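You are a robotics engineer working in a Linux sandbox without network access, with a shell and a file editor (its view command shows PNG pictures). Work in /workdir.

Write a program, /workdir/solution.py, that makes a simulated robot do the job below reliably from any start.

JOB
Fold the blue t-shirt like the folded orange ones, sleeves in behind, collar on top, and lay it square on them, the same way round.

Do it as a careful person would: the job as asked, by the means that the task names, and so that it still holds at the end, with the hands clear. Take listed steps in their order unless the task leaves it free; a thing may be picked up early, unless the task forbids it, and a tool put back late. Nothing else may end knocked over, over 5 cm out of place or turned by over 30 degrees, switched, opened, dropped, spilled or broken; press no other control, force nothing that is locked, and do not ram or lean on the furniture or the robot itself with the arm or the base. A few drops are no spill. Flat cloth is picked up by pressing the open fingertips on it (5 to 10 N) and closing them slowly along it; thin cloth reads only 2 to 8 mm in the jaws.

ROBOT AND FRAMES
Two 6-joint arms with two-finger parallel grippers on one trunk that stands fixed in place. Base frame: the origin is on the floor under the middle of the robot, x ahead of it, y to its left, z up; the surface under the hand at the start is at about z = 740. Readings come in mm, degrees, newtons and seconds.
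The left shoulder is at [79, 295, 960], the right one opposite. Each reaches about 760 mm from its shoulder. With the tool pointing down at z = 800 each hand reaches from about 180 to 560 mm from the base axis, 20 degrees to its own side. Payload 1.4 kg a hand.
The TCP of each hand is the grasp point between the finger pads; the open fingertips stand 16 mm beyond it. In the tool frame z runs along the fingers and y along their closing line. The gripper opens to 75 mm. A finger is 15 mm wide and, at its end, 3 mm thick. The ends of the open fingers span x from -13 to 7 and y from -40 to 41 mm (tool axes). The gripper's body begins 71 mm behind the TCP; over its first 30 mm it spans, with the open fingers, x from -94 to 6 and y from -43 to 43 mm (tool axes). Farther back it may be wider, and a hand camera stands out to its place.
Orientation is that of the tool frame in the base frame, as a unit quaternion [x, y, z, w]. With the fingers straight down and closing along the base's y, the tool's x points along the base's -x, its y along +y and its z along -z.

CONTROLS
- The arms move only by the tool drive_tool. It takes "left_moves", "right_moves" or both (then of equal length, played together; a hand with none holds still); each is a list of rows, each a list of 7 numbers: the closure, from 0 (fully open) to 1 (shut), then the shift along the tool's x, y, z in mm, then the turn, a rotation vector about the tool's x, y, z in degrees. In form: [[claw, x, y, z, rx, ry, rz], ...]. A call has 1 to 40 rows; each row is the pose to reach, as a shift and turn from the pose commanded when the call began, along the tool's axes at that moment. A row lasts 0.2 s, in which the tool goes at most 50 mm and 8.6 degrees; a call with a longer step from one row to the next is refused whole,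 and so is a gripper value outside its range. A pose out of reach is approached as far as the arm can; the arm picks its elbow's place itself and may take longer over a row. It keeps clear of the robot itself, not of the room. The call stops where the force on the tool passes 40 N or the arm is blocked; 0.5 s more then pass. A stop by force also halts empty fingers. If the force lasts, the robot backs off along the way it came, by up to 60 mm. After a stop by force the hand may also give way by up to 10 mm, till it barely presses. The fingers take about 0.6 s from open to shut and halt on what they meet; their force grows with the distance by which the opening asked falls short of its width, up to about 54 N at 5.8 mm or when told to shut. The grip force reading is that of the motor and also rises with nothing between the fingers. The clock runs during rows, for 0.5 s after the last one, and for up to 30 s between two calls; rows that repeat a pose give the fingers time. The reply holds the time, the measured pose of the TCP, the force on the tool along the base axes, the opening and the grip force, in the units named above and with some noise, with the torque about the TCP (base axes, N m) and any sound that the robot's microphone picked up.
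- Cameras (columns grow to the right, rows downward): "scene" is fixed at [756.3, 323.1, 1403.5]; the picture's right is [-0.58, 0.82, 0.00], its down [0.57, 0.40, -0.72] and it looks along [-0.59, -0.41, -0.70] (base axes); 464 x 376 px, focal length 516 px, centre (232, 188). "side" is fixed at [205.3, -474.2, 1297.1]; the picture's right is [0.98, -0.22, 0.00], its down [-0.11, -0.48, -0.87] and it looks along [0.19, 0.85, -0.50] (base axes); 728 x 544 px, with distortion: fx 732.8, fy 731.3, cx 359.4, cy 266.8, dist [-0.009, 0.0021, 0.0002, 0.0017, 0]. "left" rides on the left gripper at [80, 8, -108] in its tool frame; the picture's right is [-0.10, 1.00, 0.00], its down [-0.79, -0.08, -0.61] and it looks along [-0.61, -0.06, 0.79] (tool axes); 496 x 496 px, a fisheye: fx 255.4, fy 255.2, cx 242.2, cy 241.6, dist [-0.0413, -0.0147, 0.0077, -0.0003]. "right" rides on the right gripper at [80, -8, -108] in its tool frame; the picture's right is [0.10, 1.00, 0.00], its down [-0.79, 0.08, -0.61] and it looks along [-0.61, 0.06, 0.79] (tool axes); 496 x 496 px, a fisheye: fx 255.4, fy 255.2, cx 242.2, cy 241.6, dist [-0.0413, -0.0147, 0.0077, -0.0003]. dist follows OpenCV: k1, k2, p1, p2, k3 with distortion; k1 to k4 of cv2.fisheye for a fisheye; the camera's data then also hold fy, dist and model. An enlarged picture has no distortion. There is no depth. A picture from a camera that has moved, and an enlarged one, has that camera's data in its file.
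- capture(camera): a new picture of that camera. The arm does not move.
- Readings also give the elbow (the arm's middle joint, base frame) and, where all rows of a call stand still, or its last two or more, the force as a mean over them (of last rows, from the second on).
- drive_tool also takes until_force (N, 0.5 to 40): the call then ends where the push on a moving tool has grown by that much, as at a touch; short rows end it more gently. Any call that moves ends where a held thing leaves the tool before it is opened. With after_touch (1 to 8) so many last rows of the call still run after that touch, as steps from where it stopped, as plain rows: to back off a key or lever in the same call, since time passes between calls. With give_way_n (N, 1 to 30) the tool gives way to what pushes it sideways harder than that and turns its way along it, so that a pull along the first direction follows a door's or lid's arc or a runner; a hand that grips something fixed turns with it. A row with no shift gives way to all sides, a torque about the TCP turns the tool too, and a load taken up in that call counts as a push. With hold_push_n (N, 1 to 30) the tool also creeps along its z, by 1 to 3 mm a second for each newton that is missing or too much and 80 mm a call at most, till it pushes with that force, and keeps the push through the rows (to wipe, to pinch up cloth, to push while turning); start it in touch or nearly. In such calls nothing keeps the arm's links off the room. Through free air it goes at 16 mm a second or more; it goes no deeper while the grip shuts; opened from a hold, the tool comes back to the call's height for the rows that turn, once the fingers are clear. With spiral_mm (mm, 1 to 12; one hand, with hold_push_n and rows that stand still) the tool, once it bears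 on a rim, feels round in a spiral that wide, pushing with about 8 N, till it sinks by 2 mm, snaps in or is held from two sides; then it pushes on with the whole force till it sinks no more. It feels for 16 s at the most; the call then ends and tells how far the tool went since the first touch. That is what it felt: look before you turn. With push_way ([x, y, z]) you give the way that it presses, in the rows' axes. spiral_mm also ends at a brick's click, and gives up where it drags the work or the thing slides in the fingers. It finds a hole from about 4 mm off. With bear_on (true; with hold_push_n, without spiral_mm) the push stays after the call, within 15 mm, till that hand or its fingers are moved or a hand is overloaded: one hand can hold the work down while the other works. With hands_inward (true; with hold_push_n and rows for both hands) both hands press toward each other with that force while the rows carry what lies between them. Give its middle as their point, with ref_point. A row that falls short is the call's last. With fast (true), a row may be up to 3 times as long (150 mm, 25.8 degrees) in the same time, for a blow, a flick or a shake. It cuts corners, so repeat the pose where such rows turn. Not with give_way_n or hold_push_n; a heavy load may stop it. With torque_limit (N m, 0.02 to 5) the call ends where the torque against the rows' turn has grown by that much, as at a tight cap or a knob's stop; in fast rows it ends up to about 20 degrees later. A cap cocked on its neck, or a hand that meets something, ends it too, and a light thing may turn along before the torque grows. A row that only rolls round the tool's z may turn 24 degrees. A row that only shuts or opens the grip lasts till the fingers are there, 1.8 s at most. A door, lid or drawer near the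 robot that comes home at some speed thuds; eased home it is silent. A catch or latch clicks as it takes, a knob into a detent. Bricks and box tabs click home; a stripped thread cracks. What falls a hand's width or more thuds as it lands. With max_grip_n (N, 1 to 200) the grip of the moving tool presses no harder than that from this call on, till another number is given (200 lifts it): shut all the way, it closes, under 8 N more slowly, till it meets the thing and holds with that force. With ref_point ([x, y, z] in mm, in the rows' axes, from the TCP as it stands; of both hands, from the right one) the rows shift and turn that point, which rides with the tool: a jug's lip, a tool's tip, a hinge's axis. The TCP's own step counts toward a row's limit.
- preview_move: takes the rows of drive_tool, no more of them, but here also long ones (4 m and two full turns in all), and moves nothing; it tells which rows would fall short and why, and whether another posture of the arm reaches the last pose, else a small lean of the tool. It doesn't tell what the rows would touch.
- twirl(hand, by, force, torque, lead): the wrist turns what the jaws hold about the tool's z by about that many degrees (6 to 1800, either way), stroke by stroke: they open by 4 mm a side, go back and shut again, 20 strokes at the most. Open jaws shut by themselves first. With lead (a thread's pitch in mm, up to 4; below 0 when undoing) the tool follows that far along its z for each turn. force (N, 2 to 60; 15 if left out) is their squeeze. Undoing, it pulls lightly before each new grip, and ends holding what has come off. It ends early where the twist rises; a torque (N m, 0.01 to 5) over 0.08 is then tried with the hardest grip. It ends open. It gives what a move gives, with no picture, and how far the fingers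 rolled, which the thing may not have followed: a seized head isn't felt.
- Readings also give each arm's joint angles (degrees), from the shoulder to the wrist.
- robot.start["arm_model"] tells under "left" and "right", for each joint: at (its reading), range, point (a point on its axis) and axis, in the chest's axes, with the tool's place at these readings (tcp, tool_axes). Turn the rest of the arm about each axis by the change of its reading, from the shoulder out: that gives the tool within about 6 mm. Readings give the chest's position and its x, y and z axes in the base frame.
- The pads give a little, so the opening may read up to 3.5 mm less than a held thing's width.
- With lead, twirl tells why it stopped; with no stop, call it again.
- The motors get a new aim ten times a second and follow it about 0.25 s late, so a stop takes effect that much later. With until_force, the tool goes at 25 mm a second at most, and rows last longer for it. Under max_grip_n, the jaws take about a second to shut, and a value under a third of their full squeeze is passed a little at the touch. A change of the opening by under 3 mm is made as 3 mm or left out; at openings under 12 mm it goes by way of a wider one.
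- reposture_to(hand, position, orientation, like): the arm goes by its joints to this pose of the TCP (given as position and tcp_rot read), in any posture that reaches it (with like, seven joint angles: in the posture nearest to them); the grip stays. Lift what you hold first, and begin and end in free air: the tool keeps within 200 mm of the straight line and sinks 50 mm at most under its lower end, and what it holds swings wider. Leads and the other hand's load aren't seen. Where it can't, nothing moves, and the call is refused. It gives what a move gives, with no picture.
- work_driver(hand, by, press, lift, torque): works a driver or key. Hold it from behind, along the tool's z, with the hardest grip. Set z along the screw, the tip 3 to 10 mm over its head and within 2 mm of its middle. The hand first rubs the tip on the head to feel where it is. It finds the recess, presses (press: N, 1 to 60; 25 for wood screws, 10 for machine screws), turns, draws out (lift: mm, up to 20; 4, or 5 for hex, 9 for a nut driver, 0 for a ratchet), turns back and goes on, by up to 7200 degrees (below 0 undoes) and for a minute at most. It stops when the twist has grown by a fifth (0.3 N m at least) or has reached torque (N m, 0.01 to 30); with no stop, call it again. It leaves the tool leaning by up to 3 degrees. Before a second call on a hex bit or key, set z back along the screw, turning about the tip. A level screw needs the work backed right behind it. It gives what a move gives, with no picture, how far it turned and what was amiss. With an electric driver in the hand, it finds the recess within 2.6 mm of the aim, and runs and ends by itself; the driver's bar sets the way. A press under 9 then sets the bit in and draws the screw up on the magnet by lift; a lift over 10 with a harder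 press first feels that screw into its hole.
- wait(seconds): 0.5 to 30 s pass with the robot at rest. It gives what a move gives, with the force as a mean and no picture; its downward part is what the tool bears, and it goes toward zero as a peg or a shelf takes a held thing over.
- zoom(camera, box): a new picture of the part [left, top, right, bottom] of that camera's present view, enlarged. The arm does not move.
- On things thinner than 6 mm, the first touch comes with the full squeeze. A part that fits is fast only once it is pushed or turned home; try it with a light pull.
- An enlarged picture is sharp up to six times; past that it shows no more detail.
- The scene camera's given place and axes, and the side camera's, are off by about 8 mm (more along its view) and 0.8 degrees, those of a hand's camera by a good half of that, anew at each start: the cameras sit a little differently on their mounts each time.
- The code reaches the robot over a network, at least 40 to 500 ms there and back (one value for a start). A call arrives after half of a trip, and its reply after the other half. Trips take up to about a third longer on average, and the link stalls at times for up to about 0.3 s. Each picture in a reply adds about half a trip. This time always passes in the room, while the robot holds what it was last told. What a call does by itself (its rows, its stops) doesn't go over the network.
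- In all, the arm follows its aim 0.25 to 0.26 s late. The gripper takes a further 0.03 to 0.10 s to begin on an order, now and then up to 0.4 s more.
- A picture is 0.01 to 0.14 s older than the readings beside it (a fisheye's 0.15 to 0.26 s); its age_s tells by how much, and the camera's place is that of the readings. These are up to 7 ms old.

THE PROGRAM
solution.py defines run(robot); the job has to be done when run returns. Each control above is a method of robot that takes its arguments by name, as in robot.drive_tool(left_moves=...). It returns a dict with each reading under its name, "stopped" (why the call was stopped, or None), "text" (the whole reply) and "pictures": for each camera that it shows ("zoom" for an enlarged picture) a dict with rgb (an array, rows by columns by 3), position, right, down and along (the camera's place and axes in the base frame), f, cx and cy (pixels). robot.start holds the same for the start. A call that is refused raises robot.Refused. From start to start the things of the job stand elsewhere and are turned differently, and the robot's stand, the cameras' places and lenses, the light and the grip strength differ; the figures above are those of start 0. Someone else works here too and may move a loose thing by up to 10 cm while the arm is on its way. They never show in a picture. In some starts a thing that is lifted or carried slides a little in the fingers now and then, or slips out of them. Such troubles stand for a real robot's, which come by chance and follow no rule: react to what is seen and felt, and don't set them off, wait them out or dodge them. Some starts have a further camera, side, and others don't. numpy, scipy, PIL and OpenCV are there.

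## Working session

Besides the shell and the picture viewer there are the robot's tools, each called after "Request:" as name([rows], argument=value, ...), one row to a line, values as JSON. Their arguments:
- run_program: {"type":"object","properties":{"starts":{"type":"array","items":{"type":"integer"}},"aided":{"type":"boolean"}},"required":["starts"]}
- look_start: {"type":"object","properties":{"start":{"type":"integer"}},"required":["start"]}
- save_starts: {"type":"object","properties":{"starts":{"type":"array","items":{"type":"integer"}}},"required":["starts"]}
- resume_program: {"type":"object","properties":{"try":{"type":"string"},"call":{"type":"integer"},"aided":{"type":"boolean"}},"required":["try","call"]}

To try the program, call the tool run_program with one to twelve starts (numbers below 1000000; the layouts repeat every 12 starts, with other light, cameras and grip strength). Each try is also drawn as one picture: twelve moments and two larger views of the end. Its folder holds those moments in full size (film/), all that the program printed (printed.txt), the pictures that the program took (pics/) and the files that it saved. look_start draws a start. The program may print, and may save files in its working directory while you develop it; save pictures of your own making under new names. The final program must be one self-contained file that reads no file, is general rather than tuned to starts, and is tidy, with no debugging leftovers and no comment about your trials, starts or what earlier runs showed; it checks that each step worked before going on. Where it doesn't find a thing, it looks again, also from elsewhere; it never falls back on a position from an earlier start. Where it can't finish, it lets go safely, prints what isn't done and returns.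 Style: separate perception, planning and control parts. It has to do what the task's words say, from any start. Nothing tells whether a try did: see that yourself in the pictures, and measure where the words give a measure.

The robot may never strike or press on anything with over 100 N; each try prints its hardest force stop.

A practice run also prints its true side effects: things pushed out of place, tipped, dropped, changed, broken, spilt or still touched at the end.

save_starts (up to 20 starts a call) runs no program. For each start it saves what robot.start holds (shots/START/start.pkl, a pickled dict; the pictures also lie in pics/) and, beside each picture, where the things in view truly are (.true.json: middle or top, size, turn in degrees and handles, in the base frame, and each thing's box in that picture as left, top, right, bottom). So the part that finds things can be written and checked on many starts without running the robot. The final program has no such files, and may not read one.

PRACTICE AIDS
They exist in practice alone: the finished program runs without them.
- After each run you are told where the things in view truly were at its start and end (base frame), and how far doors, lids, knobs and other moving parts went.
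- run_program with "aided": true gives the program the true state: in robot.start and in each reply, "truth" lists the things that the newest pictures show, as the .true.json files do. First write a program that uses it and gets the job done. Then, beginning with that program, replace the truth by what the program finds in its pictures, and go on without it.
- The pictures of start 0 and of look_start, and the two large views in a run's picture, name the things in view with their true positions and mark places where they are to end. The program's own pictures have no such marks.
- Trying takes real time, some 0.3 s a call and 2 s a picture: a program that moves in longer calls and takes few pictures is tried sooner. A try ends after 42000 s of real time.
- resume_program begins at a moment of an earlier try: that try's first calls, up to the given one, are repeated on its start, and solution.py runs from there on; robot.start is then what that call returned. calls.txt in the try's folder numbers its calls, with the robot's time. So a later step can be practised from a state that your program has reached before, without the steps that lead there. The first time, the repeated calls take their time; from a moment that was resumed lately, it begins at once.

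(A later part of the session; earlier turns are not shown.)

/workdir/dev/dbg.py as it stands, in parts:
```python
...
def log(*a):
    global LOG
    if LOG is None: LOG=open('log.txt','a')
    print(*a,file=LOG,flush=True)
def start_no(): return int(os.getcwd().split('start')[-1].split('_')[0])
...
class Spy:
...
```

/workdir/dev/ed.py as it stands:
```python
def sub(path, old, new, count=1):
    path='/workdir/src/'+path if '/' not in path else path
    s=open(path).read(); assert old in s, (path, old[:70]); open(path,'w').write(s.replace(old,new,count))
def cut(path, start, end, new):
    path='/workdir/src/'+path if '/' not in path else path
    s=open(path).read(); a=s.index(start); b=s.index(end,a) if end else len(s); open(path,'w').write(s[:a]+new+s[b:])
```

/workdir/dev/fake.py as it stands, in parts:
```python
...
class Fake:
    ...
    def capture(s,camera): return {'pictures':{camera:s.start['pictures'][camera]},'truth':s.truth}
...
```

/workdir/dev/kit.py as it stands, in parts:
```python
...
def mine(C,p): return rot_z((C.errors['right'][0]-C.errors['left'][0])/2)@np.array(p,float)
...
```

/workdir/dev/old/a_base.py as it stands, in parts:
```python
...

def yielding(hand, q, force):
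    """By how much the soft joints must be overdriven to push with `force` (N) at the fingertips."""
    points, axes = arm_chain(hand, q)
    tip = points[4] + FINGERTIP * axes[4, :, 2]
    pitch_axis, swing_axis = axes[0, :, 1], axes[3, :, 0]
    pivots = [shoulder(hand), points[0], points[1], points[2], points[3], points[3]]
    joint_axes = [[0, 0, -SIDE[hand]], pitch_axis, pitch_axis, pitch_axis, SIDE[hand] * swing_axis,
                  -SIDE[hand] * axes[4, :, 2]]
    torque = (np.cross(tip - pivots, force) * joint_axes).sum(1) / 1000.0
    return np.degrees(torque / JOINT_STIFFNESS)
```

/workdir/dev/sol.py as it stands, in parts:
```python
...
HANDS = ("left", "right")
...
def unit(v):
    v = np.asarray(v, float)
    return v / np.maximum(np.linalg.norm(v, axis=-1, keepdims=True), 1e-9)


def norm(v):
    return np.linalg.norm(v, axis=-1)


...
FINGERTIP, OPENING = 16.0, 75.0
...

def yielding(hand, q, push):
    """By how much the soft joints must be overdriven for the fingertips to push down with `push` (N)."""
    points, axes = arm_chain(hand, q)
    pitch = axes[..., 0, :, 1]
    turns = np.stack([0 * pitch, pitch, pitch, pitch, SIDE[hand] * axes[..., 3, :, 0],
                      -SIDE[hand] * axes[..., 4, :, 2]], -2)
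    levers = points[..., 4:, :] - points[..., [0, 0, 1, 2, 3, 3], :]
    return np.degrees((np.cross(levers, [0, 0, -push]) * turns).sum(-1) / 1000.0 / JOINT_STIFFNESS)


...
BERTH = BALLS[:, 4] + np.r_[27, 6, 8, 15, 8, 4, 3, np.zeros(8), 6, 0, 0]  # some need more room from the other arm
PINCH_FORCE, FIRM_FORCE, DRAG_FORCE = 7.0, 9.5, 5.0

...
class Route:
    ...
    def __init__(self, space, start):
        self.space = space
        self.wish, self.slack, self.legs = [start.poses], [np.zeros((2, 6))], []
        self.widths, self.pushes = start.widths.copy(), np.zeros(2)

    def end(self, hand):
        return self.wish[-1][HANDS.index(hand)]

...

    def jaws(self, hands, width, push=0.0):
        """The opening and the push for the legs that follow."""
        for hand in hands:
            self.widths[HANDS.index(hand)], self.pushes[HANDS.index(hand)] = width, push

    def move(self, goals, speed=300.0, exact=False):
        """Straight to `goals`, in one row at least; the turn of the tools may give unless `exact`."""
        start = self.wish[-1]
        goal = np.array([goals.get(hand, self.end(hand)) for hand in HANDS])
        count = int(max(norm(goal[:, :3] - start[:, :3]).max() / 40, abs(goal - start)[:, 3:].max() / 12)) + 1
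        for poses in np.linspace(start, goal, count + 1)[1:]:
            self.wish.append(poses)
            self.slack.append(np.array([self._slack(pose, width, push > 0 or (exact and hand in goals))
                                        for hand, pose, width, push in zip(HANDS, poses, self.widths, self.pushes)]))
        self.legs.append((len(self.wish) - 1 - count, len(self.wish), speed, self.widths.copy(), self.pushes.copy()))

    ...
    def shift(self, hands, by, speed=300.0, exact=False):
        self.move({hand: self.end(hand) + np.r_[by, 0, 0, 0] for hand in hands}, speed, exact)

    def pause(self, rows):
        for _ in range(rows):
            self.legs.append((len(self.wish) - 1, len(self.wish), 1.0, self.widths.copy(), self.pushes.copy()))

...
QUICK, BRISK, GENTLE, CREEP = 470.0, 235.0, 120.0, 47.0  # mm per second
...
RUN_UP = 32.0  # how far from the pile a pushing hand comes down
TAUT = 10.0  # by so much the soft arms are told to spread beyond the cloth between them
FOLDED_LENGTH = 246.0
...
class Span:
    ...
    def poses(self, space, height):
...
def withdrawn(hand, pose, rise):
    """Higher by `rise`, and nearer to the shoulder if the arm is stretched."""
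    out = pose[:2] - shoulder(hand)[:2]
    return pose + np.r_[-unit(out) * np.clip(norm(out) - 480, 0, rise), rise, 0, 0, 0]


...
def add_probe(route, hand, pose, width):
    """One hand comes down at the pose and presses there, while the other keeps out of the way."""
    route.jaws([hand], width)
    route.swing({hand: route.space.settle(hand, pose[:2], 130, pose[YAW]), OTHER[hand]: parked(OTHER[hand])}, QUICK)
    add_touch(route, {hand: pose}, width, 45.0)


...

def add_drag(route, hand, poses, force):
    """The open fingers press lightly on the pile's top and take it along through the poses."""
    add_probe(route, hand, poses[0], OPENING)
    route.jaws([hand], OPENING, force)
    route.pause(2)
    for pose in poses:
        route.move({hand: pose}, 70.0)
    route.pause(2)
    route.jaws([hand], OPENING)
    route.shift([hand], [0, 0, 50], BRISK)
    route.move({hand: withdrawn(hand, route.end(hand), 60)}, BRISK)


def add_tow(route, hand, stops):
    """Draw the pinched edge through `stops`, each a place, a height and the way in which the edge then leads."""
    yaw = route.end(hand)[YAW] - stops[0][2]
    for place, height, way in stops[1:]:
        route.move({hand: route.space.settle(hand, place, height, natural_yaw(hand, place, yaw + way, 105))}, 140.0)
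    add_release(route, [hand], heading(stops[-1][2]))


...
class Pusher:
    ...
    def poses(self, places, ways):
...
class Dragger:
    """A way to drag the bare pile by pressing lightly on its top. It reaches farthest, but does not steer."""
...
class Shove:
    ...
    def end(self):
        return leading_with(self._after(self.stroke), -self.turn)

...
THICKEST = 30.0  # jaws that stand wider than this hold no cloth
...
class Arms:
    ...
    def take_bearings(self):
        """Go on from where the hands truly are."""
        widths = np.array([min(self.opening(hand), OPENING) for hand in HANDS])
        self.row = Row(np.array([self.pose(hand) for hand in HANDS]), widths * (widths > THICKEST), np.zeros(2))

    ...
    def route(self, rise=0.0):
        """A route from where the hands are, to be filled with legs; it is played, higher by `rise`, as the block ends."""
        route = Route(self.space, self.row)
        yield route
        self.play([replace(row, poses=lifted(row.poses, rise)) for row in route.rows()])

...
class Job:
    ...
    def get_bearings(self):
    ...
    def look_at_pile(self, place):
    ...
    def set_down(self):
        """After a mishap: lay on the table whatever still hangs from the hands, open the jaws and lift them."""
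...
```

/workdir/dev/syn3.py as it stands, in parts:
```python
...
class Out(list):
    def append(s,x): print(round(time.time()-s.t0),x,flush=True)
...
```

Request:
run_program(starts=[5,17,29,41,53,65], aided=true)

```text
start 5: the program ran to its end; ended at 229 s after 252 calls; force stops 0; side effects: ct pile tipped; ct pile tipped; ct pile on the floor; ct pile on the floor; ct pile was pushed out of place; ct pile was pushed out of place; picture: runs/045_start5/film.png
truly, at the start (base frame, mm): blue t-shirt middle [392.0, 265.0, 766.0], its own corners (two of the hem, then the upper outer ends) [[383.0, 206.0, 746.0], [357.0, 253.0, 742.0], [425.0, 256.0, 741.0], [266.0, 339.0, 747.0]], the middle of its top edge [380.0, 319.0, 742.0], 20% lying open; folded orange t-shirt middle [611.0, 74.0, 771.0], turned -58.0 degrees; folded orange t-shirt middle [609.0, 73.0, 750.0], turned -61.0 degrees
truly, at the end (base frame, mm): blue t-shirt middle [392.0, 265.0, 766.0], its own corners (two of the hem, then the upper outer ends) [[383.0, 206.0, 746.0], [357.0, 253.0, 742.0], [425.0, 256.0, 741.0], [266.0, 339.0, 747.0]], the middle of its top edge [380.0, 319.0, 742.0], 20% lying open

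start 17: the program ran to its end; ended at 315 s after 250 calls; force stops 0; side effects: ct pile tipped; ct pile tipped; ct pile on the floor; ct pile on the floor; ct pile was pushed out of place; ct pile was pushed out of place; picture: runs/045_start17/film.png
truly, at the start (base frame, mm): blue t-shirt middle [392.0, 265.0, 766.0], its own corners (two of the hem, then the upper outer ends) [[383.0, 206.0, 746.0], [357.0, 253.0, 742.0], [425.0, 256.0, 741.0], [266.0, 339.0, 747.0]], the middle of its top edge [380.0, 319.0, 742.0], 20% lying open; folded orange t-shirt middle [611.0, 74.0, 771.0], turned -58.0 degrees; folded orange t-shirt middle [609.0, 73.0, 750.0], turned -61.0 degrees
truly, at the end (base frame, mm): blue t-shirt middle [392.0, 265.0, 766.0], its own corners (two of the hem, then the upper outer ends) [[383.0, 206.0, 746.0], [357.0, 253.0, 742.0], [425.0, 256.0, 741.0], [266.0, 339.0, 747.0]], the middle of its top edge [380.0, 319.0, 742.0], 20% lying open

start 29: the program ran to its end; ended at 200 s after 195 calls; force stops 0; side effects: ct pile tipped; ct pile tipped; ct pile on the floor; ct pile on the floor; ct pile was pushed out of place; ct pile was pushed out of place; picture: runs/045_start29/film.png
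truly, at the start (base frame, mm): blue t-shirt middle [392.0, 265.0, 766.0], its own corners (two of the hem, then the upper outer ends) [[383.0, 206.0, 746.0], [357.0, 253.0, 742.0], [425.0, 256.0, 741.0], [266.0, 339.0, 747.0]], the middle of its top edge [380.0, 319.0, 742.0], 20% lying open; folded orange t-shirt middle [611.0, 74.0, 771.0], turned -58.0 degrees; folded orange t-shirt middle [609.0, 73.0, 750.0], turned -61.0 degrees
truly, at the end (base frame, mm): blue t-shirt middle [392.0, 265.0, 766.0], its own corners (two of the hem, then the upper outer ends) [[383.0, 206.0, 746.0], [357.0, 253.0, 742.0], [425.0, 256.0, 741.0], [266.0, 339.0, 747.0]], the middle of its top edge [380.0, 319.0, 742.0], 20% lying open

start 41: the program ran to its end; ended at 86 s after 74 calls; force stops 0; side effects: none; picture: runs/045_start41/film.png
truly, at the start (base frame, mm): blue t-shirt middle [392.0, 265.0, 766.0], its own corners (two of the hem, then the upper outer ends) [[383.0, 206.0, 746.0], [357.0, 253.0, 742.0], [425.0, 256.0, 741.0], [266.0, 339.0, 747.0]], the middle of its top edge [380.0, 319.0, 742.0], 20% lying open; folded orange t-shirt middle [611.0, 74.0, 771.0], turned -58.0 degrees; folded orange t-shirt middle [609.0, 73.0, 750.0], turned -61.0 degrees
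truly, at the end (base frame, mm): blue t-shirt middle [392.0, 265.0, 766.0], its own corners (two of the hem, then the upper outer ends) [[383.0, 206.0, 746.0], [357.0, 253.0, 742.0], [425.0, 256.0, 741.0], [266.0, 339.0, 747.0]], the middle of its top edge [380.0, 319.0, 742.0], 20% lying open

start 53: the program ran to its end; ended at 78 s after 64 calls; force stops 0; side effects: none; picture: runs/045_start53/film.png
truly, at the start (base frame, mm): blue t-shirt middle [392.0, 265.0, 766.0], its own corners (two of the hem, then the upper outer ends) [[383.0, 206.0, 746.0], [357.0, 253.0, 742.0], [425.0, 256.0, 741.0], [266.0, 339.0, 747.0]], the middle of its top edge [380.0, 319.0, 742.0], 20% lying open; folded orange t-shirt middle [611.0, 74.0, 771.0], turned -58.0 degrees; folded orange t-shirt middle [609.0, 73.0, 750.0], turned -61.0 degrees
truly, at the end (base frame, mm): blue t-shirt middle [392.0, 265.0, 766.0], its own corners (two of the hem, then the upper outer ends) [[383.0, 206.0, 746.0], [357.0, 253.0, 742.0], [425.0, 256.0, 741.0], [266.0, 339.0, 747.0]], the middle of its top edge [380.0, 319.0, 742.0], 20% lying open

start 65: the program ran to its end; ended at 65 s after 65 calls; force stops 2, the hardest at 114 N; side effects: none; picture: runs/045_start65/film.png
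truly, at the start (base frame, mm): blue t-shirt middle [392.0, 265.0, 766.0], its own corners (two of the hem, then the upper outer ends) [[383.0, 206.0, 746.0], [357.0, 253.0, 742.0], [425.0, 256.0, 741.0], [266.0, 339.0, 747.0]], the middle of its top edge [380.0, 319.0, 742.0], 20% lying open; folded orange t-shirt middle [611.0, 74.0, 771.0], turned -58.0 degrees; folded orange t-shirt middle [609.0, 73.0, 750.0], turned -61.0 degrees
truly, at the end (base frame, mm): blue t-shirt middle [392.0, 265.0, 766.0], its own corners (two of the hem, then the upper outer ends) [[383.0, 206.0, 746.0], [357.0, 253.0, 742.0], [425.0, 256.0, 741.0], [266.0, 339.0, 747.0]], the middle of its top edge [380.0, 319.0, 742.0], 20% lying open
```

```bash
cd /workdir/runs; for s in 5 17 29 41 53 65; do echo "== $s $(head -1 045_start$s/out.txt)"; tail -n +2 045_start$s/out.txt; done
```

```text
== 5 ff 7 0.7
r[34,-107] u[18,-13,-5] lNone F[0,0,2] lag[-20,-26,-36,-7] 
r[61,-194] u[9,-15,-4] lNone F[-7,1,4] lag[-34,4,-39,-8] 
r[-23,-94] u[-22,-84,-5] lNone F[2,4,7] lag[-8,11,-4,-1] 
l[-76,70] u[-85,72,2] l[-85,71,2] F[4,-3,6] lag[-9,1,-8,-2] 
l[89,-12] u[25,-8,3] l[23,-15,5] F[-4,2,3] lag[3,2,-9,1] 
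r[-26,-54] u[-30,-56,-3] lNone F[3,4,7] lag[-8,5,-4,-1] 
ne
  File "/workdir/dev/exp_d.py", line 21, in truth
    job.look_at_pile(at);get();job.space.pile=None
    ~~~~~~~~~~~~~~~~^^^^
  File "/workdir/dev/sol.py", line 2442, in look_at_pile
    raise Failure("the pile of orange shirts was not found")
sol.Failure: the pile of orange shirts was not found
== 17 ff 11 0.7
r[34,-106] u[42,-101,-5] l[31,-67,-4] F[0,5,10] lag[-13,14,-10,-2] 
r[37,-105] u[48,-101,-6] l[49,-95,-6] F[-3,3,9] lag[-12,18,-10,-2] 
r[-85,81] u[-78,79,4] l[-78,75,4] F[6,-3,10] lag[1,-18,-8,-2] 
l[-83,82] u[-92,85,3] l[-92,83,3] F[4,-5,11] lag[-11,1,-8,-2] 
l[89,-13] u[1,1,1] l[3,-1,1] F[0,1,6] lag[5,-1,-11,1] 
r[-2,-64] u[1,-65,-4] lNone F[0,6,9] lag[-14,8,-8,-2] 
ne
  File "/workdir/dev/exp_d.py", line 21, in truth
    job.look_at_pile(at);get();job.space.pile=None
    ~~~~~~~~~~~~~~~~^^^^
  File "/workdir/dev/sol.py", line 2442, in look_at_pile
    raise Failure("the pile of orange shirts was not found")
sol.Failure: the pile of orange shirts was not found
== 29 ff 14 0.5
r[34,-110] u[40,-97,-8] l[37,-92,-8] F[0,6,13] lag[-17,25,-11,-2] 
r[39,-113] u[47,-103,-9] l[45,-100,-8] F[-5,3,13] lag[-14,26,-11,-2] 
r[-83,74] u[-76,70,6] l[-75,70,5] F[0,-5,13] lag[3,-21,-8,-2] 
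l[-82,85] u[-89,87,2] l[-87,85,3] F[5,-4,12] lag[-14,1,-14,-3] 
l[87,-12] u[99,-26,3] l[99,-28,2] F[-6,2,12] lag[-11,-7,-13,-1] 
r[-102,-36] u[-106,-42,0] l[-105,-42,1] F[5,1,13] lag[-8,-6,-9,-3] 
re if survey.found else self.search(Picture.orange, PILED)
                                               ~~~~~~~~~~~^^^^^^^^^^^^^^^^^^^^^^^
  File "/workdir/dev/sol.py", line 2400, in search
    raise Failure(f"nothing {colour.__name__} is on the table")
sol.Failure: nothing orange is on the table
== 41 hp 6 0
r[34,-108] u[5,-5,-2] l[6,-8,0] F[1,1,6] lag[-11,3,-44,-3] 
r[74,-203] u[5,-7,0] lNone F[-5,6,9] lag[-29,39,-43,-5] 
r[-6,-111] u[0,2,-2] lNone F[-9,-3,10] lag[-6,-1,-44,-2] 
l[-81,-33] uNone lNone F[0,0,11] lag[28,-10,-12,6] 
, line 15, in run
    try: run2(robot)
         ~~~~^^^^^^^
  File "/workdir/dev/exp_d.py", line 26, in run2
    u=t.get('u',t.get('l'));d=np.array(goal)-u[:2];way=unit(d);dr=Dragger(hand,tilt,30,0)
                                             ~^^^^
TypeError: 'NoneType' object is not subscriptable
== 53 hp 10 0
r[33,-104] u[6,-13,-8] l[-1,2,-1] F[-5,-2,14] lag[7,9,-36,2] 
r[73,-191] u[6,9,-6] lNone F[-20,3,14] lag[-17,56,-33,-2] 
r[-9,-115] uNone lNone F[-2,1,11] lag[11,15,-37,3] 
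, line 15, in run
    try: run2(robot)
         ~~~~^^^^^^^
  File "/workdir/dev/exp_d.py", line 26, in run2
    u=t.get('u',t.get('l'));d=np.array(goal)-u[:2];way=unit(d);dr=Dragger(hand,tilt,30,0)
                                             ~^^^^
TypeError: 'NoneType' object is not subscriptable
== 65 hp 14 0
r[34,-106] u[5,-11,-6] lNone F[-6,-2,2] lag[26,26,-28,8] 
r[74,-195] u[6,2,-1] lNone F[2,1,0] lag[-30,123,-27,4] 
r[-7,-112] uNone lNone F[-4,1,13] lag[25,23,-40,6] 
, line 15, in run
    try: run2(robot)
         ~~~~^^^^^^^
  File "/workdir/dev/exp_d.py", line 26, in run2
    u=t.get('u',t.get('l'));d=np.array(goal)-u[:2];way=unit(d);dr=Dragger(hand,tilt,30,0)
                                             ~^^^^
TypeError: 'NoneType' object is not subscriptable
```

```bash
cd /workdir/dev; grep -n 'pushes\|DRAG_FORCE\|DRAG_LAG\|yielding' ../src/*.py | grep -v '"""\|f_pile.py.*#' | cut -c1-170; cat > /tmp/e.py <<'E'
from ed import *
sub('a_base.py','''def yielding(hand, q, push):
    """By how much the soft joints must be overdriven for the fingertips to push down with `push` (N)."""''','''def yielding(hand, q, force):
    """By how much the soft joints must be overdriven for the fingertips to exert this force (N, base axes)."""''')
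sub('a_base.py','np.cross(levers, [0, 0, -push])','np.cross(levers, force)')
sub('d_plan.py','PINCH_FORCE, FIRM_FORCE, DRAG_FORCE = 7.0, 9.5, 5.0','PINCH_FORCE, FIRM_FORCE, DRAG_FORCE = 7.0, 9.5, 14.0')
sub('d_plan.py','self.widths, self.pushes = start.widths.copy(), np.zeros(2)','self.widths, self.pushes = start.widths.copy(), np.zeros((2, 3))')
sub('d_plan.py','''    def jaws(self, hands, width, push=0.0):
        """The opening and the push for the legs that follow."""
        for hand in hands:
            self.widths[HANDS.index(hand)], self.pushes[HANDS.index(hand)] = width, push''','''    def jaws(self, hands, width, push=0.0, pull=(0.0, 0.0)):
        """The opening, the downward push and the level pull for the legs that follow."""
        for hand in hands:
            self.widths[HANDS.index(hand)], self.pushes[HANDS.index(hand)] = width, (*pull, -push)''')
sub('d_plan.py','push > 0 or (exact','push.any() or (exact')
sub('g_control.py','widths * (widths > THICKEST), np.zeros(2))','widths * (widths > THICKEST), np.zeros((2, 3)))')
cut('e_legs.py','def add_drag(','def add_tow(','''def add_drag(route, hand, poses, force):
    """The open fingers press on the pile's top, so that its shirts stick together, and take it along through the poses."""
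    pull = DRAG_FRICTION * force * unit(poses[-1][:2] - poses[0][:2])
    add_probe(route, hand, poses[0], OPENING)
    for push, share in zip(np.linspace(PINCH_FORCE, force, 5)[1:], (0.0, 0.0, 0.5, 1.0)):
        route.jaws([hand], OPENING, push, share * pull)
        route.pause(1)
    for pose in poses:
        route.move({hand: pose}, 70.0)
    for share in (1.0, 1.0, 0.75, 0.5, 0.25, 0.0):
        route.jaws([hand], OPENING, share * force, share * pull)
        route.pause(1)
    route.shift([hand], [0, 0, 50], BRISK)
    route.move({hand: withdrawn(hand, route.end(hand), 60)}, BRISK)


''')
sub('e_legs.py','TAUT = 10.0 ','DRAG_FRICTION = 0.4  # of the pile on the table\nTAUT = 10.0 ')
E
PYTHONPATH=. python3 /tmp/e.py; python3 build.py; sed -n '/^def add_drag/,/^def add_release/p' sol.py | tail -16
cat > exp_d.py <<'E'
"drag variants"
from dbg import *
import sol
from sol import *
from kit import mine
f0=lambda x:','.join(str(int(round(v))) for v in x)
VAR=[(14,.4,-45),(11,.4,-45),(17,.4,-45),(14,.2,-45)]
def run(robot):
    try: run2(robot)
    except Exception: open('out.txt','a').write(traceback.format_exc()[-200:])
def run2(robot):
    robot=Spy(robot);job=Job(robot);job.get_bearings();A=job.arms;N,sol.DRAG_FRICTION,ahead=VAR[(start_no()//12)%4];job.pushed=True
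    def truth(at):
        t={};get=lambda:t.update({('u' if x['centre'][2]>760 else 'l'):np.r_[mine(job.calibration,x['centre'])[:2],x['yaw']+90] for x in robot.seen if 'orange' in x['name']})
        job.look_at_pile(at);get();t['m']=np.r_[job.space.pile.centre,job.space.pile.angle];job.space.pile=None
        if len(t)<3: robot.capture(camera='scene');get()
        return t
    t=truth(job.space.pile.centre);out=[f'{N} {sol.DRAG_FRICTION}']
    for hand,tilt,goal in [('right',45,(640,-25)),('right',45,(685,-115)),('right',45,(620,-45)),('left',45,(555,25)),('left',45,(640,30)),('right',45,(550,10))]:
        u=t['m'];d=np.array(goal)-u[:2];way=unit(d);d=way*min(norm(d),100);dr=Dragger(hand,tilt,30,0)
        ps=u[:2]+ahead*way+np.linspace(0,norm(d)+10,4)[:,None]*way;poses=dr.poses(ps,np.zeros(4));note=''
        try:
            with A.route() as r: add_drag(r,hand,poses,N)
        except (Failure,robot.Refused) as e: note=str(e)[:70];job.set_down()
        n=truth(u[:2]+d);sh=f0((n['u']-t['u']-n['l']+t['l'])) if len(n)==len(t)==3 else '?'
        out.append(f'{hand[0]} e{f0(n["m"]-t["m"]-np.r_[d,0])} sh{sh} s{f0(job.slip)} {note}');log('>>',out[-1]);t=n
        open('out.txt','w').write('| '.join(out)+'\n')
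E
```

```text
../src/a_base.py:174:def yielding(hand, q, push):
../src/d_plan.py:17:PINCH_FORCE, FIRM_FORCE, DRAG_FORCE = 7.0, 9.5, 5.0
../src/d_plan.py:78:            joints = readings = readings + yielding(hand, joints, push)
../src/d_plan.py:200:    pushes: np.ndarray
../src/d_plan.py:209:        self.widths, self.pushes = start.widths.copy(), np.zeros(2)
../src/d_plan.py:221:            self.widths[HANDS.index(hand)], self.pushes[HANDS.index(hand)] = width, push
../src/d_plan.py:231:                                        for hand, pose, width, push in zip(HANDS, poses, self.widths, self.pushes)]))
../src/d_plan.py:232:        self.legs.append((len(self.wish) - 1 - count, len(self.wish), speed, self.widths.copy(), self.pushes.copy()))
../src/d_plan.py:248:            self.legs.append((len(self.wish) - 1, len(self.wish), 1.0, self.widths.copy(), self.pushes.copy()))
../src/d_plan.py:290:        for first, end, speed, widths, pushes in self.legs:
../src/d_plan.py:298:                rows.append(Row(np.reshape(pose, (2, 6)), widths, pushes))
../src/f_pile.py:88:    width, lag, run_up, steers = OPENING, DRAG_LAG, 0.0, False
../src/f_steps.py:282:        self.one_push, self.two_pushes, self.one_drag = (
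../src/f_steps.py:510:                 for mover in (self.two_pushes, self.one_drag)]
../src/f_steps.py:527:        pile, way_back = self.space.pile, (self.one_push, self.two_pushes)
../src/f_steps.py:541:        movers = (self.two_pushes, self.one_drag) if garment else (self.two_pushes,)
../src/g_control.py:67:        for hand, pose, push in zip(HANDS, row.poses, row.pushes):
../src/g_control.py:69:            tip, axes = tool_frame(hand, self.calibration.readings_for(hand, joints) + yielding(hand, joints, push))
../src/h_job.py:13:SKIM = 2.5  # how much higher than where it has pressed on the table a hand pushes the pile
../src/h_job.py:187:            add_legs = functools.partial(add_drag, force=min(DRAG_FORCE + 2 * slips, 11.0))
    for share in (1.0, 1.0, 0.75, 0.5, 0.25, 0.0):
        route.jaws([hand], OPENING, share * force, share * pull)
        route.pause(1)
    route.shift([hand], [0, 0, 50], BRISK)
    route.move({hand: withdrawn(hand, route.end(hand), 60)}, BRISK)


def add_tow(route, hand, stops):
    """Draw the pinched edge through `stops`, each a place, a height and the way in which the edge then leads."""
    yaw = route.end(hand)[YAW] - stops[0][2]
    for place, height, way in stops[1:]:
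        route.move({hand: route.space.settle(hand, place, height, natural_yaw(hand, place, yaw + way, 105))}, 140.0)
    add_release(route, [hand], heading(stops[-1][2]))


def add_release(route, hands, away, stroke=STROKE, width=40.0):
```

Request:
run_program(starts=[5,17,29,41,53,65,77,89,101,113,125,137], aided=true)

```text
start 5: the program ran to its end; ended at 84 s after 69 calls; force stops 0; side effects: ct pile was pushed out of place; picture: runs/046_start5/film.png
truly, at the start (base frame, mm): blue t-shirt middle [392.0, 265.0, 766.0], its own corners (two of the hem, then the upper outer ends) [[383.0, 206.0, 746.0], [357.0, 253.0, 742.0], [425.0, 256.0, 741.0], [266.0, 339.0, 747.0]], the middle of its top edge [380.0, 319.0, 742.0], 20% lying open; folded orange t-shirt middle [611.0, 74.0, 771.0], turned -58.0 degrees; folded orange t-shirt middle [609.0, 73.0, 750.0], turned -61.0 degrees
truly, at the end (base frame, mm): blue t-shirt middle [392.0, 265.0, 766.0], its own corners (two of the hem, then the upper outer ends) [[383.0, 206.0, 746.0], [357.0, 253.0, 742.0], [425.0, 256.0, 741.0], [266.0, 339.0, 747.0]], the middle of its top edge [380.0, 319.0, 742.0], 20% lying open; folded orange t-shirt middle [582.0, -10.0, 771.0], turned -61.0 degrees; folded orange t-shirt middle [579.0, -6.0, 750.0], turned -64.0 degrees

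start 17: the program ran to its end; ended at 110 s after 71 calls; force stops 0; side effects: ct pile was pushed out of place; picture: runs/046_start17/film.png
truly, at the start (base frame, mm): blue t-shirt middle [392.0, 265.0, 766.0], its own corners (two of the hem, then the upper outer ends) [[383.0, 206.0, 746.0], [357.0, 253.0, 742.0], [425.0, 256.0, 741.0], [266.0, 339.0, 747.0]], the middle of its top edge [380.0, 319.0, 742.0], 20% lying open; folded orange t-shirt middle [611.0, 74.0, 771.0], turned -58.0 degrees; folded orange t-shirt middle [609.0, 73.0, 750.0], turned -61.0 degrees
truly, at the end (base frame, mm): blue t-shirt middle [392.0, 265.0, 766.0], its own corners (two of the hem, then the upper outer ends) [[383.0, 206.0, 746.0], [357.0, 253.0, 742.0], [425.0, 256.0, 741.0], [266.0, 339.0, 747.0]], the middle of its top edge [380.0, 319.0, 742.0], 20% lying open

start 29: the program ran to its end; ended at 90 s after 69 calls; force stops 0; side effects: ct pile was pushed out of place; picture: runs/046_start29/film.png
truly, at the start (base frame, mm): blue t-shirt middle [392.0, 265.0, 766.0], its own corners (two of the hem, then the upper outer ends) [[383.0, 206.0, 746.0], [357.0, 253.0, 742.0], [425.0, 256.0, 741.0], [266.0, 339.0, 747.0]], the middle of its top edge [380.0, 319.0, 742.0], 20% lying open; folded orange t-shirt middle [611.0, 74.0, 771.0], turned -58.0 degrees; folded orange t-shirt middle [609.0, 73.0, 750.0], turned -61.0 degrees
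truly, at the end (base frame, mm): blue t-shirt middle [392.0, 265.0, 766.0], its own corners (two of the hem, then the upper outer ends) [[383.0, 206.0, 746.0], [357.0, 253.0, 742.0], [425.0, 256.0, 741.0], [266.0, 339.0, 747.0]], the middle of its top edge [380.0, 319.0, 742.0], 20% lying open; folded orange t-shirt middle [643.0, 24.0, 750.0], turned -63.0 degrees; folded orange t-shirt middle [655.0, 3.0, 771.0], turned -62.0 degrees

start 41: the program ran to its end; ended at 82 s after 69 calls; force stops 0; side effects: ct pile was pushed out of place; picture: runs/046_start41/film.png
truly, at the start (base frame, mm): blue t-shirt middle [392.0, 265.0, 766.0], its own corners (two of the hem, then the upper outer ends) [[383.0, 206.0, 746.0], [357.0, 253.0, 742.0], [425.0, 256.0, 741.0], [266.0, 339.0, 747.0]], the middle of its top edge [380.0, 319.0, 742.0], 20% lying open; folded orange t-shirt middle [611.0, 74.0, 771.0], turned -58.0 degrees; folded orange t-shirt middle [609.0, 73.0, 750.0], turned -61.0 degrees
truly, at the end (base frame, mm): blue t-shirt middle [392.0, 265.0, 766.0], its own corners (two of the hem, then the upper outer ends) [[383.0, 206.0, 746.0], [357.0, 253.0, 742.0], [425.0, 256.0, 741.0], [266.0, 339.0, 747.0]], the middle of its top edge [380.0, 319.0, 742.0], 20% lying open; folded orange t-shirt middle [594.0, -21.0, 771.0], turned -62.0 degrees; folded orange t-shirt middle [596.0, -20.0, 750.0], turned -65.0 degrees

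start 53: the program ran to its end; ended at 95 s after 70 calls; force stops 0; side effects: ct pile was pushed out of place; picture: runs/046_start53/film.png
truly, at the start (base frame, mm): blue t-shirt middle [392.0, 265.0, 766.0], its own corners (two of the hem, then the upper outer ends) [[383.0, 206.0, 746.0], [357.0, 253.0, 742.0], [425.0, 256.0, 741.0], [266.0, 339.0, 747.0]], the middle of its top edge [380.0, 319.0, 742.0], 20% lying open; folded orange t-shirt middle [611.0, 74.0, 771.0], turned -58.0 degrees; folded orange t-shirt middle [609.0, 73.0, 750.0], turned -61.0 degrees
truly, at the end (base frame, mm): blue t-shirt middle [392.0, 265.0, 766.0], its own corners (two of the hem, then the upper outer ends) [[383.0, 206.0, 746.0], [357.0, 253.0, 742.0], [425.0, 256.0, 741.0], [266.0, 339.0, 747.0]], the middle of its top edge [380.0, 319.0, 742.0], 20% lying open; folded orange t-shirt middle [662.0, 23.0, 771.0], turned -58.0 degrees

start 65: the program ran to its end; ended at 85 s after 70 calls; force stops 0; side effects: ct pile was pushed out of place; picture: runs/046_start65/film.png
truly, at the start (base frame, mm): blue t-shirt middle [392.0, 265.0, 766.0], its own corners (two of the hem, then the upper outer ends) [[383.0, 206.0, 746.0], [357.0, 253.0, 742.0], [425.0, 256.0, 741.0], [266.0, 339.0, 747.0]], the middle of its top edge [380.0, 319.0, 742.0], 20% lying open; folded orange t-shirt middle [611.0, 74.0, 771.0], turned -58.0 degrees; folded orange t-shirt middle [609.0, 73.0, 750.0], turned -61.0 degrees
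truly, at the end (base frame, mm): blue t-shirt middle [392.0, 265.0, 766.0], its own corners (two of the hem, then the upper outer ends) [[383.0, 206.0, 746.0], [357.0, 253.0, 742.0], [425.0, 256.0, 741.0], [266.0, 339.0, 747.0]], the middle of its top edge [380.0, 319.0, 742.0], 20% lying open

start 77: the program ran to its end; ended at 84 s after 69 calls; force stops 0; side effects: ct pile was pushed out of place; picture: runs/046_start77/film.png
truly, at the start (base frame, mm): blue t-shirt middle [392.0, 265.0, 766.0], its own corners (two of the hem, then the upper outer ends) [[383.0, 206.0, 746.0], [357.0, 253.0, 742.0], [425.0, 256.0, 741.0], [266.0, 339.0, 747.0]], the middle of its top edge [380.0, 319.0, 742.0], 20% lying open; folded orange t-shirt middle [611.0, 74.0, 771.0], turned -58.0 degrees; folded orange t-shirt middle [609.0, 73.0, 750.0], turned -61.0 degrees
truly, at the end (base frame, mm): blue t-shirt middle [392.0, 265.0, 766.0], its own corners (two of the hem, then the upper outer ends) [[383.0, 206.0, 746.0], [357.0, 253.0, 742.0], [425.0, 256.0, 741.0], [266.0, 339.0, 747.0]], the middle of its top edge [380.0, 319.0, 742.0], 20% lying open; folded orange t-shirt middle [578.0, -13.0, 771.0], turned -60.0 degrees; folded orange t-shirt middle [574.0, -6.0, 750.0], turned -63.0 degrees

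start 89: the program ran to its end; ended at 93 s after 69 calls; force stops 0; side effects: ct pile was pushed out of place; picture: runs/046_start89/film.png
truly, at the start (base frame, mm): blue t-shirt middle [392.0, 265.0, 766.0], its own corners (two of the hem, then the upper outer ends) [[383.0, 206.0, 746.0], [357.0, 253.0, 742.0], [425.0, 256.0, 741.0], [266.0, 339.0, 747.0]], the middle of its top edge [380.0, 319.0, 742.0], 20% lying open; folded orange t-shirt middle [611.0, 74.0, 771.0], turned -58.0 degrees; folded orange t-shirt middle [609.0, 73.0, 750.0], turned -61.0 degrees
truly, at the end (base frame, mm): blue t-shirt middle [392.0, 265.0, 766.0], its own corners (two of the hem, then the upper outer ends) [[383.0, 206.0, 746.0], [357.0, 253.0, 742.0], [425.0, 256.0, 741.0], [266.0, 339.0, 747.0]], the middle of its top edge [380.0, 319.0, 742.0], 20% lying open; folded orange t-shirt middle [586.0, -14.0, 771.0], turned -59.0 degrees; folded orange t-shirt middle [586.0, -13.0, 750.0], turned -62.0 degrees

start 101: the program ran to its end; ended at 92 s after 71 calls; force stops 0; side effects: ct pile was pushed out of place; picture: runs/046_start101/film.png
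truly, at the start (base frame, mm): blue t-shirt middle [392.0, 265.0, 766.0], its own corners (two of the hem, then the upper outer ends) [[383.0, 206.0, 746.0], [357.0, 253.0, 742.0], [425.0, 256.0, 741.0], [266.0, 339.0, 747.0]], the middle of its top edge [380.0, 319.0, 742.0], 20% lying open; folded orange t-shirt middle [611.0, 74.0, 771.0], turned -58.0 degrees; folded orange t-shirt middle [609.0, 73.0, 750.0], turned -61.0 degrees
truly, at the end (base frame, mm): blue t-shirt middle [392.0, 265.0, 766.0], its own corners (two of the hem, then the upper outer ends) [[383.0, 206.0, 746.0], [357.0, 253.0, 742.0], [425.0, 256.0, 741.0], [266.0, 339.0, 747.0]], the middle of its top edge [380.0, 319.0, 742.0], 20% lying open

start 113: the program ran to its end; ended at 104 s after 68 calls; force stops 0; side effects: ct pile was pushed out of place; picture: runs/046_start113/film.png
truly, at the start (base frame, mm): blue t-shirt middle [392.0, 265.0, 766.0], its own corners (two of the hem, then the upper outer ends) [[383.0, 206.0, 746.0], [357.0, 253.0, 742.0], [425.0, 256.0, 741.0], [266.0, 339.0, 747.0]], the middle of its top edge [380.0, 319.0, 742.0], 20% lying open; folded orange t-shirt middle [611.0, 74.0, 771.0], turned -58.0 degrees; folded orange t-shirt middle [609.0, 73.0, 750.0], turned -61.0 degrees
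truly, at the end (base frame, mm): blue t-shirt middle [392.0, 265.0, 766.0], its own corners (two of the hem, then the upper outer ends) [[383.0, 206.0, 746.0], [357.0, 253.0, 742.0], [425.0, 256.0, 741.0], [266.0, 339.0, 747.0]], the middle of its top edge [380.0, 319.0, 742.0], 20% lying open; folded orange t-shirt middle [651.0, 22.0, 771.0], turned -58.0 degrees; folded orange t-shirt middle [650.0, 25.0, 750.0], turned -60.0 degrees

start 125: the program ran to its end; ended at 79 s after 69 calls; force stops 0; side effects: ct pile was pushed out of place; picture: runs/046_start125/film.png
truly, at the start (base frame, mm): blue t-shirt middle [392.0, 265.0, 766.0], its own corners (two of the hem, then the upper outer ends) [[383.0, 206.0, 746.0], [357.0, 253.0, 742.0], [425.0, 256.0, 741.0], [266.0, 339.0, 747.0]], the middle of its top edge [380.0, 319.0, 742.0], 20% lying open; folded orange t-shirt middle [611.0, 74.0, 771.0], turned -58.0 degrees; folded orange t-shirt middle [609.0, 73.0, 750.0], turned -61.0 degrees
truly, at the end (base frame, mm): blue t-shirt middle [392.0, 265.0, 766.0], its own corners (two of the hem, then the upper outer ends) [[383.0, 206.0, 746.0], [357.0, 253.0, 742.0], [425.0, 256.0, 741.0], [266.0, 339.0, 747.0]], the middle of its top edge [380.0, 319.0, 742.0], 20% lying open; folded orange t-shirt middle [578.0, -12.0, 771.0], turned -62.0 degrees; folded orange t-shirt middle [576.0, -9.0, 750.0], turned -65.0 degrees

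start 137: the program ran to its end; ended at 72 s after 70 calls; force stops 0; side effects: ct pile was pushed out of place; picture: runs/046_start137/film.png
truly, at the start (base frame, mm): blue t-shirt middle [392.0, 265.0, 766.0], its own corners (two of the hem, then the upper outer ends) [[383.0, 206.0, 746.0], [357.0, 253.0, 742.0], [425.0, 256.0, 741.0], [266.0, 339.0, 747.0]], the middle of its top edge [380.0, 319.0, 742.0], 20% lying open; folded orange t-shirt middle [611.0, 74.0, 771.0], turned -58.0 degrees; folded orange t-shirt middle [609.0, 73.0, 750.0], turned -61.0 degrees
truly, at the end (base frame, mm): blue t-shirt middle [392.0, 265.0, 766.0], its own corners (two of the hem, then the upper outer ends) [[383.0, 206.0, 746.0], [357.0, 253.0, 742.0], [425.0, 256.0, 741.0], [266.0, 339.0, 747.0]], the middle of its top edge [380.0, 319.0, 742.0], 20% lying open
```

```bash
cd /workdir/runs; for s in 5 53 101 17 65 113 29 77 125 41 89 137; do echo "$s: $(cat 046_start$s/out.txt)"; done
```

```text
5: 14 0.4| r e-21,47,-1 sh1,-3,0 s-4,2 | r e-17,31,-4 sh2,-3,0 s-5,2 | r e23,15,-1 sh0,0,0 s-6,-1 the arms have no room for this move| l e89,-58,1 sh? s-2,1 the arms have no room for this move| l e4,-61,0 sh? s-1,-2 the arms have no room for this move| r e20,-22,3 sh-2,1,0 s-2,1 
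53: 14 0.4| r e-37,85,0 sh0,0,0 s-7,0 | r e-41,90,-1 sh0,0,0 s-8,-1 | r e-13,64,1 sh-1,0,0 s-7,1 | l e-3,14,-2 sh? s-2,-3 | l e4,-6,1 sh? s-1,-4 | r e94,11,0 sh? s-2,-3 the arms have no room for this move
101: 14 0.4| r e-4,3,-4 sh? s-3,4 | r e0,6,-7 sh3,-4,0 s-4,3 | r e12,-13,3 sh-2,2,0 s-4,1 | l e66,-72,0 sh? s0,0 the arms have no room for this move| l e-6,-82,0 sh? s-1,-2 the arms have no room for this move| r e16,-25,4 sh? s0,1 
17: 11 0.4| r e-21,52,-2 sh? s-6,-7 | r e-25,56,-2 sh7,-14,0 s-8,-21 | r e14,44,1 sh0,0,0 s-8,-20 the arms have no room for this move| l e78,-26,0 sh? s-2,-19 the arms have no room for this move| l e-3,-17,0 sh? s-2,-21 | r e83,0,0 sh? s-2,-19 the arms have no room for this move
65: 11 0.4| r e-38,90,0 sh? s-3,-3 | r e-43,90,1 sh-1,0,0 s-4,0 | r e-16,81,1 sh-1,0,-1 s-4,-2 | l e5,9,-2 sh1,-2,0 s0,-1 | l e10,-9,2 sh0,2,1 s0,0 | r e95,8,-1 sh? s0,-3 the arms have no room for this move
113: 11 0.4| r e-41,98,-1 sh0,0,0 s-2,-2 | r e-41,90,1 sh-1,0,0 s-2,-1 | r e-9,66,2 sh1,-3,-1 s-5,-1 | l e7,1,-3 sh0,-3,0 s-2,-4 | l e4,-5,2 sh-1,2,0 s-2,-7 | r e94,10,0 sh0,0,0 s-2,-3 the arms have no room for this move
29: 17 0.4| r e-23,45,-1 sh-1,0,-1 s-6,0 | r e-22,49,-2 sh11,-22,-1 s-9,-18 | r e16,34,-1 sh0,0,0 s-9,-21 the arms have no room for this move| l e82,-37,1 sh? s-3,-23 the arms have no room for this move| l e-2,-13,-1 sh? s-2,-26 | r e88,2,1 sh0,0,0 s-4,-21 the arms have no room for this move
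77: 17 0.4| r e-6,20,-5 sh3,-9,0 s-6,-10 | r e-5,8,-3 sh2,-4,0 s-4,-8 | r e12,-19,1 sh-1,2,0 s-6,-9 | l e65,-75,2 sh? s-2,-4 the arms have no room for this move| l e-8,-89,0 sh? s-1,-5 the arms have no room for this move| r e10,-19,4 sh-2,3,0 s-2,-7 
125: 17 0.4| r e-14,19,-4 sh2,-3,-1 s-6,3 | r e-5,10,-5 sh3,-4,1 s-6,3 | r e5,-11,2 sh-1,1,-1 s-5,5 | l e65,-75,1 sh? s-1,5 the arms have no room for this move| l e-12,-81,0 sh? s-1,3 the arms have no room for this move| r e13,-20,4 sh-4,2,1 s-2,0 
41: 14 0.2| r e-19,26,-3 sh1,-2,0 s-2,5 | r e-9,14,-4 sh3,-4,-1 s-2,2 | r e19,-15,2 sh-3,1,1 s-5,6 | l e73,-71,-1 sh? s-3,1 the arms have no room for this move| l e2,-85,0 sh? s-1,1 the arms have no room for this move| r e24,-30,2 sh-5,3,0 s-4,-1 
89: 14 0.2| r e-11,12,-5 sh2,-3,0 s-3,0 | r e-8,19,-1 sh0,-1,0 s-4,1 | r e19,-19,0 sh-2,0,0 s-6,0 | l e69,-71,0 sh? s-2,2 the arms have no room for this move| l e-2,-86,-1 sh? s-1,-2 the arms have no room for this move| r e19,-25,4 sh-2,2,0 s-2,1 
137: 14 0.2| r e-36,94,0 sh0,0,0 s-5,-1 the arms have no room for this move| r e-16,35,-3 sh2,-3,0 s-5,-2 | r e1,37,-1 sh-1,-4,0 s-8,-6 | l e69,-33,1 sh? s-2,-8 the arms have no room for this move| l e-7,-18,1 sh? s-2,-5 | r e81,-3,0 sh? s-1,-6 the arms have no room for this move
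```

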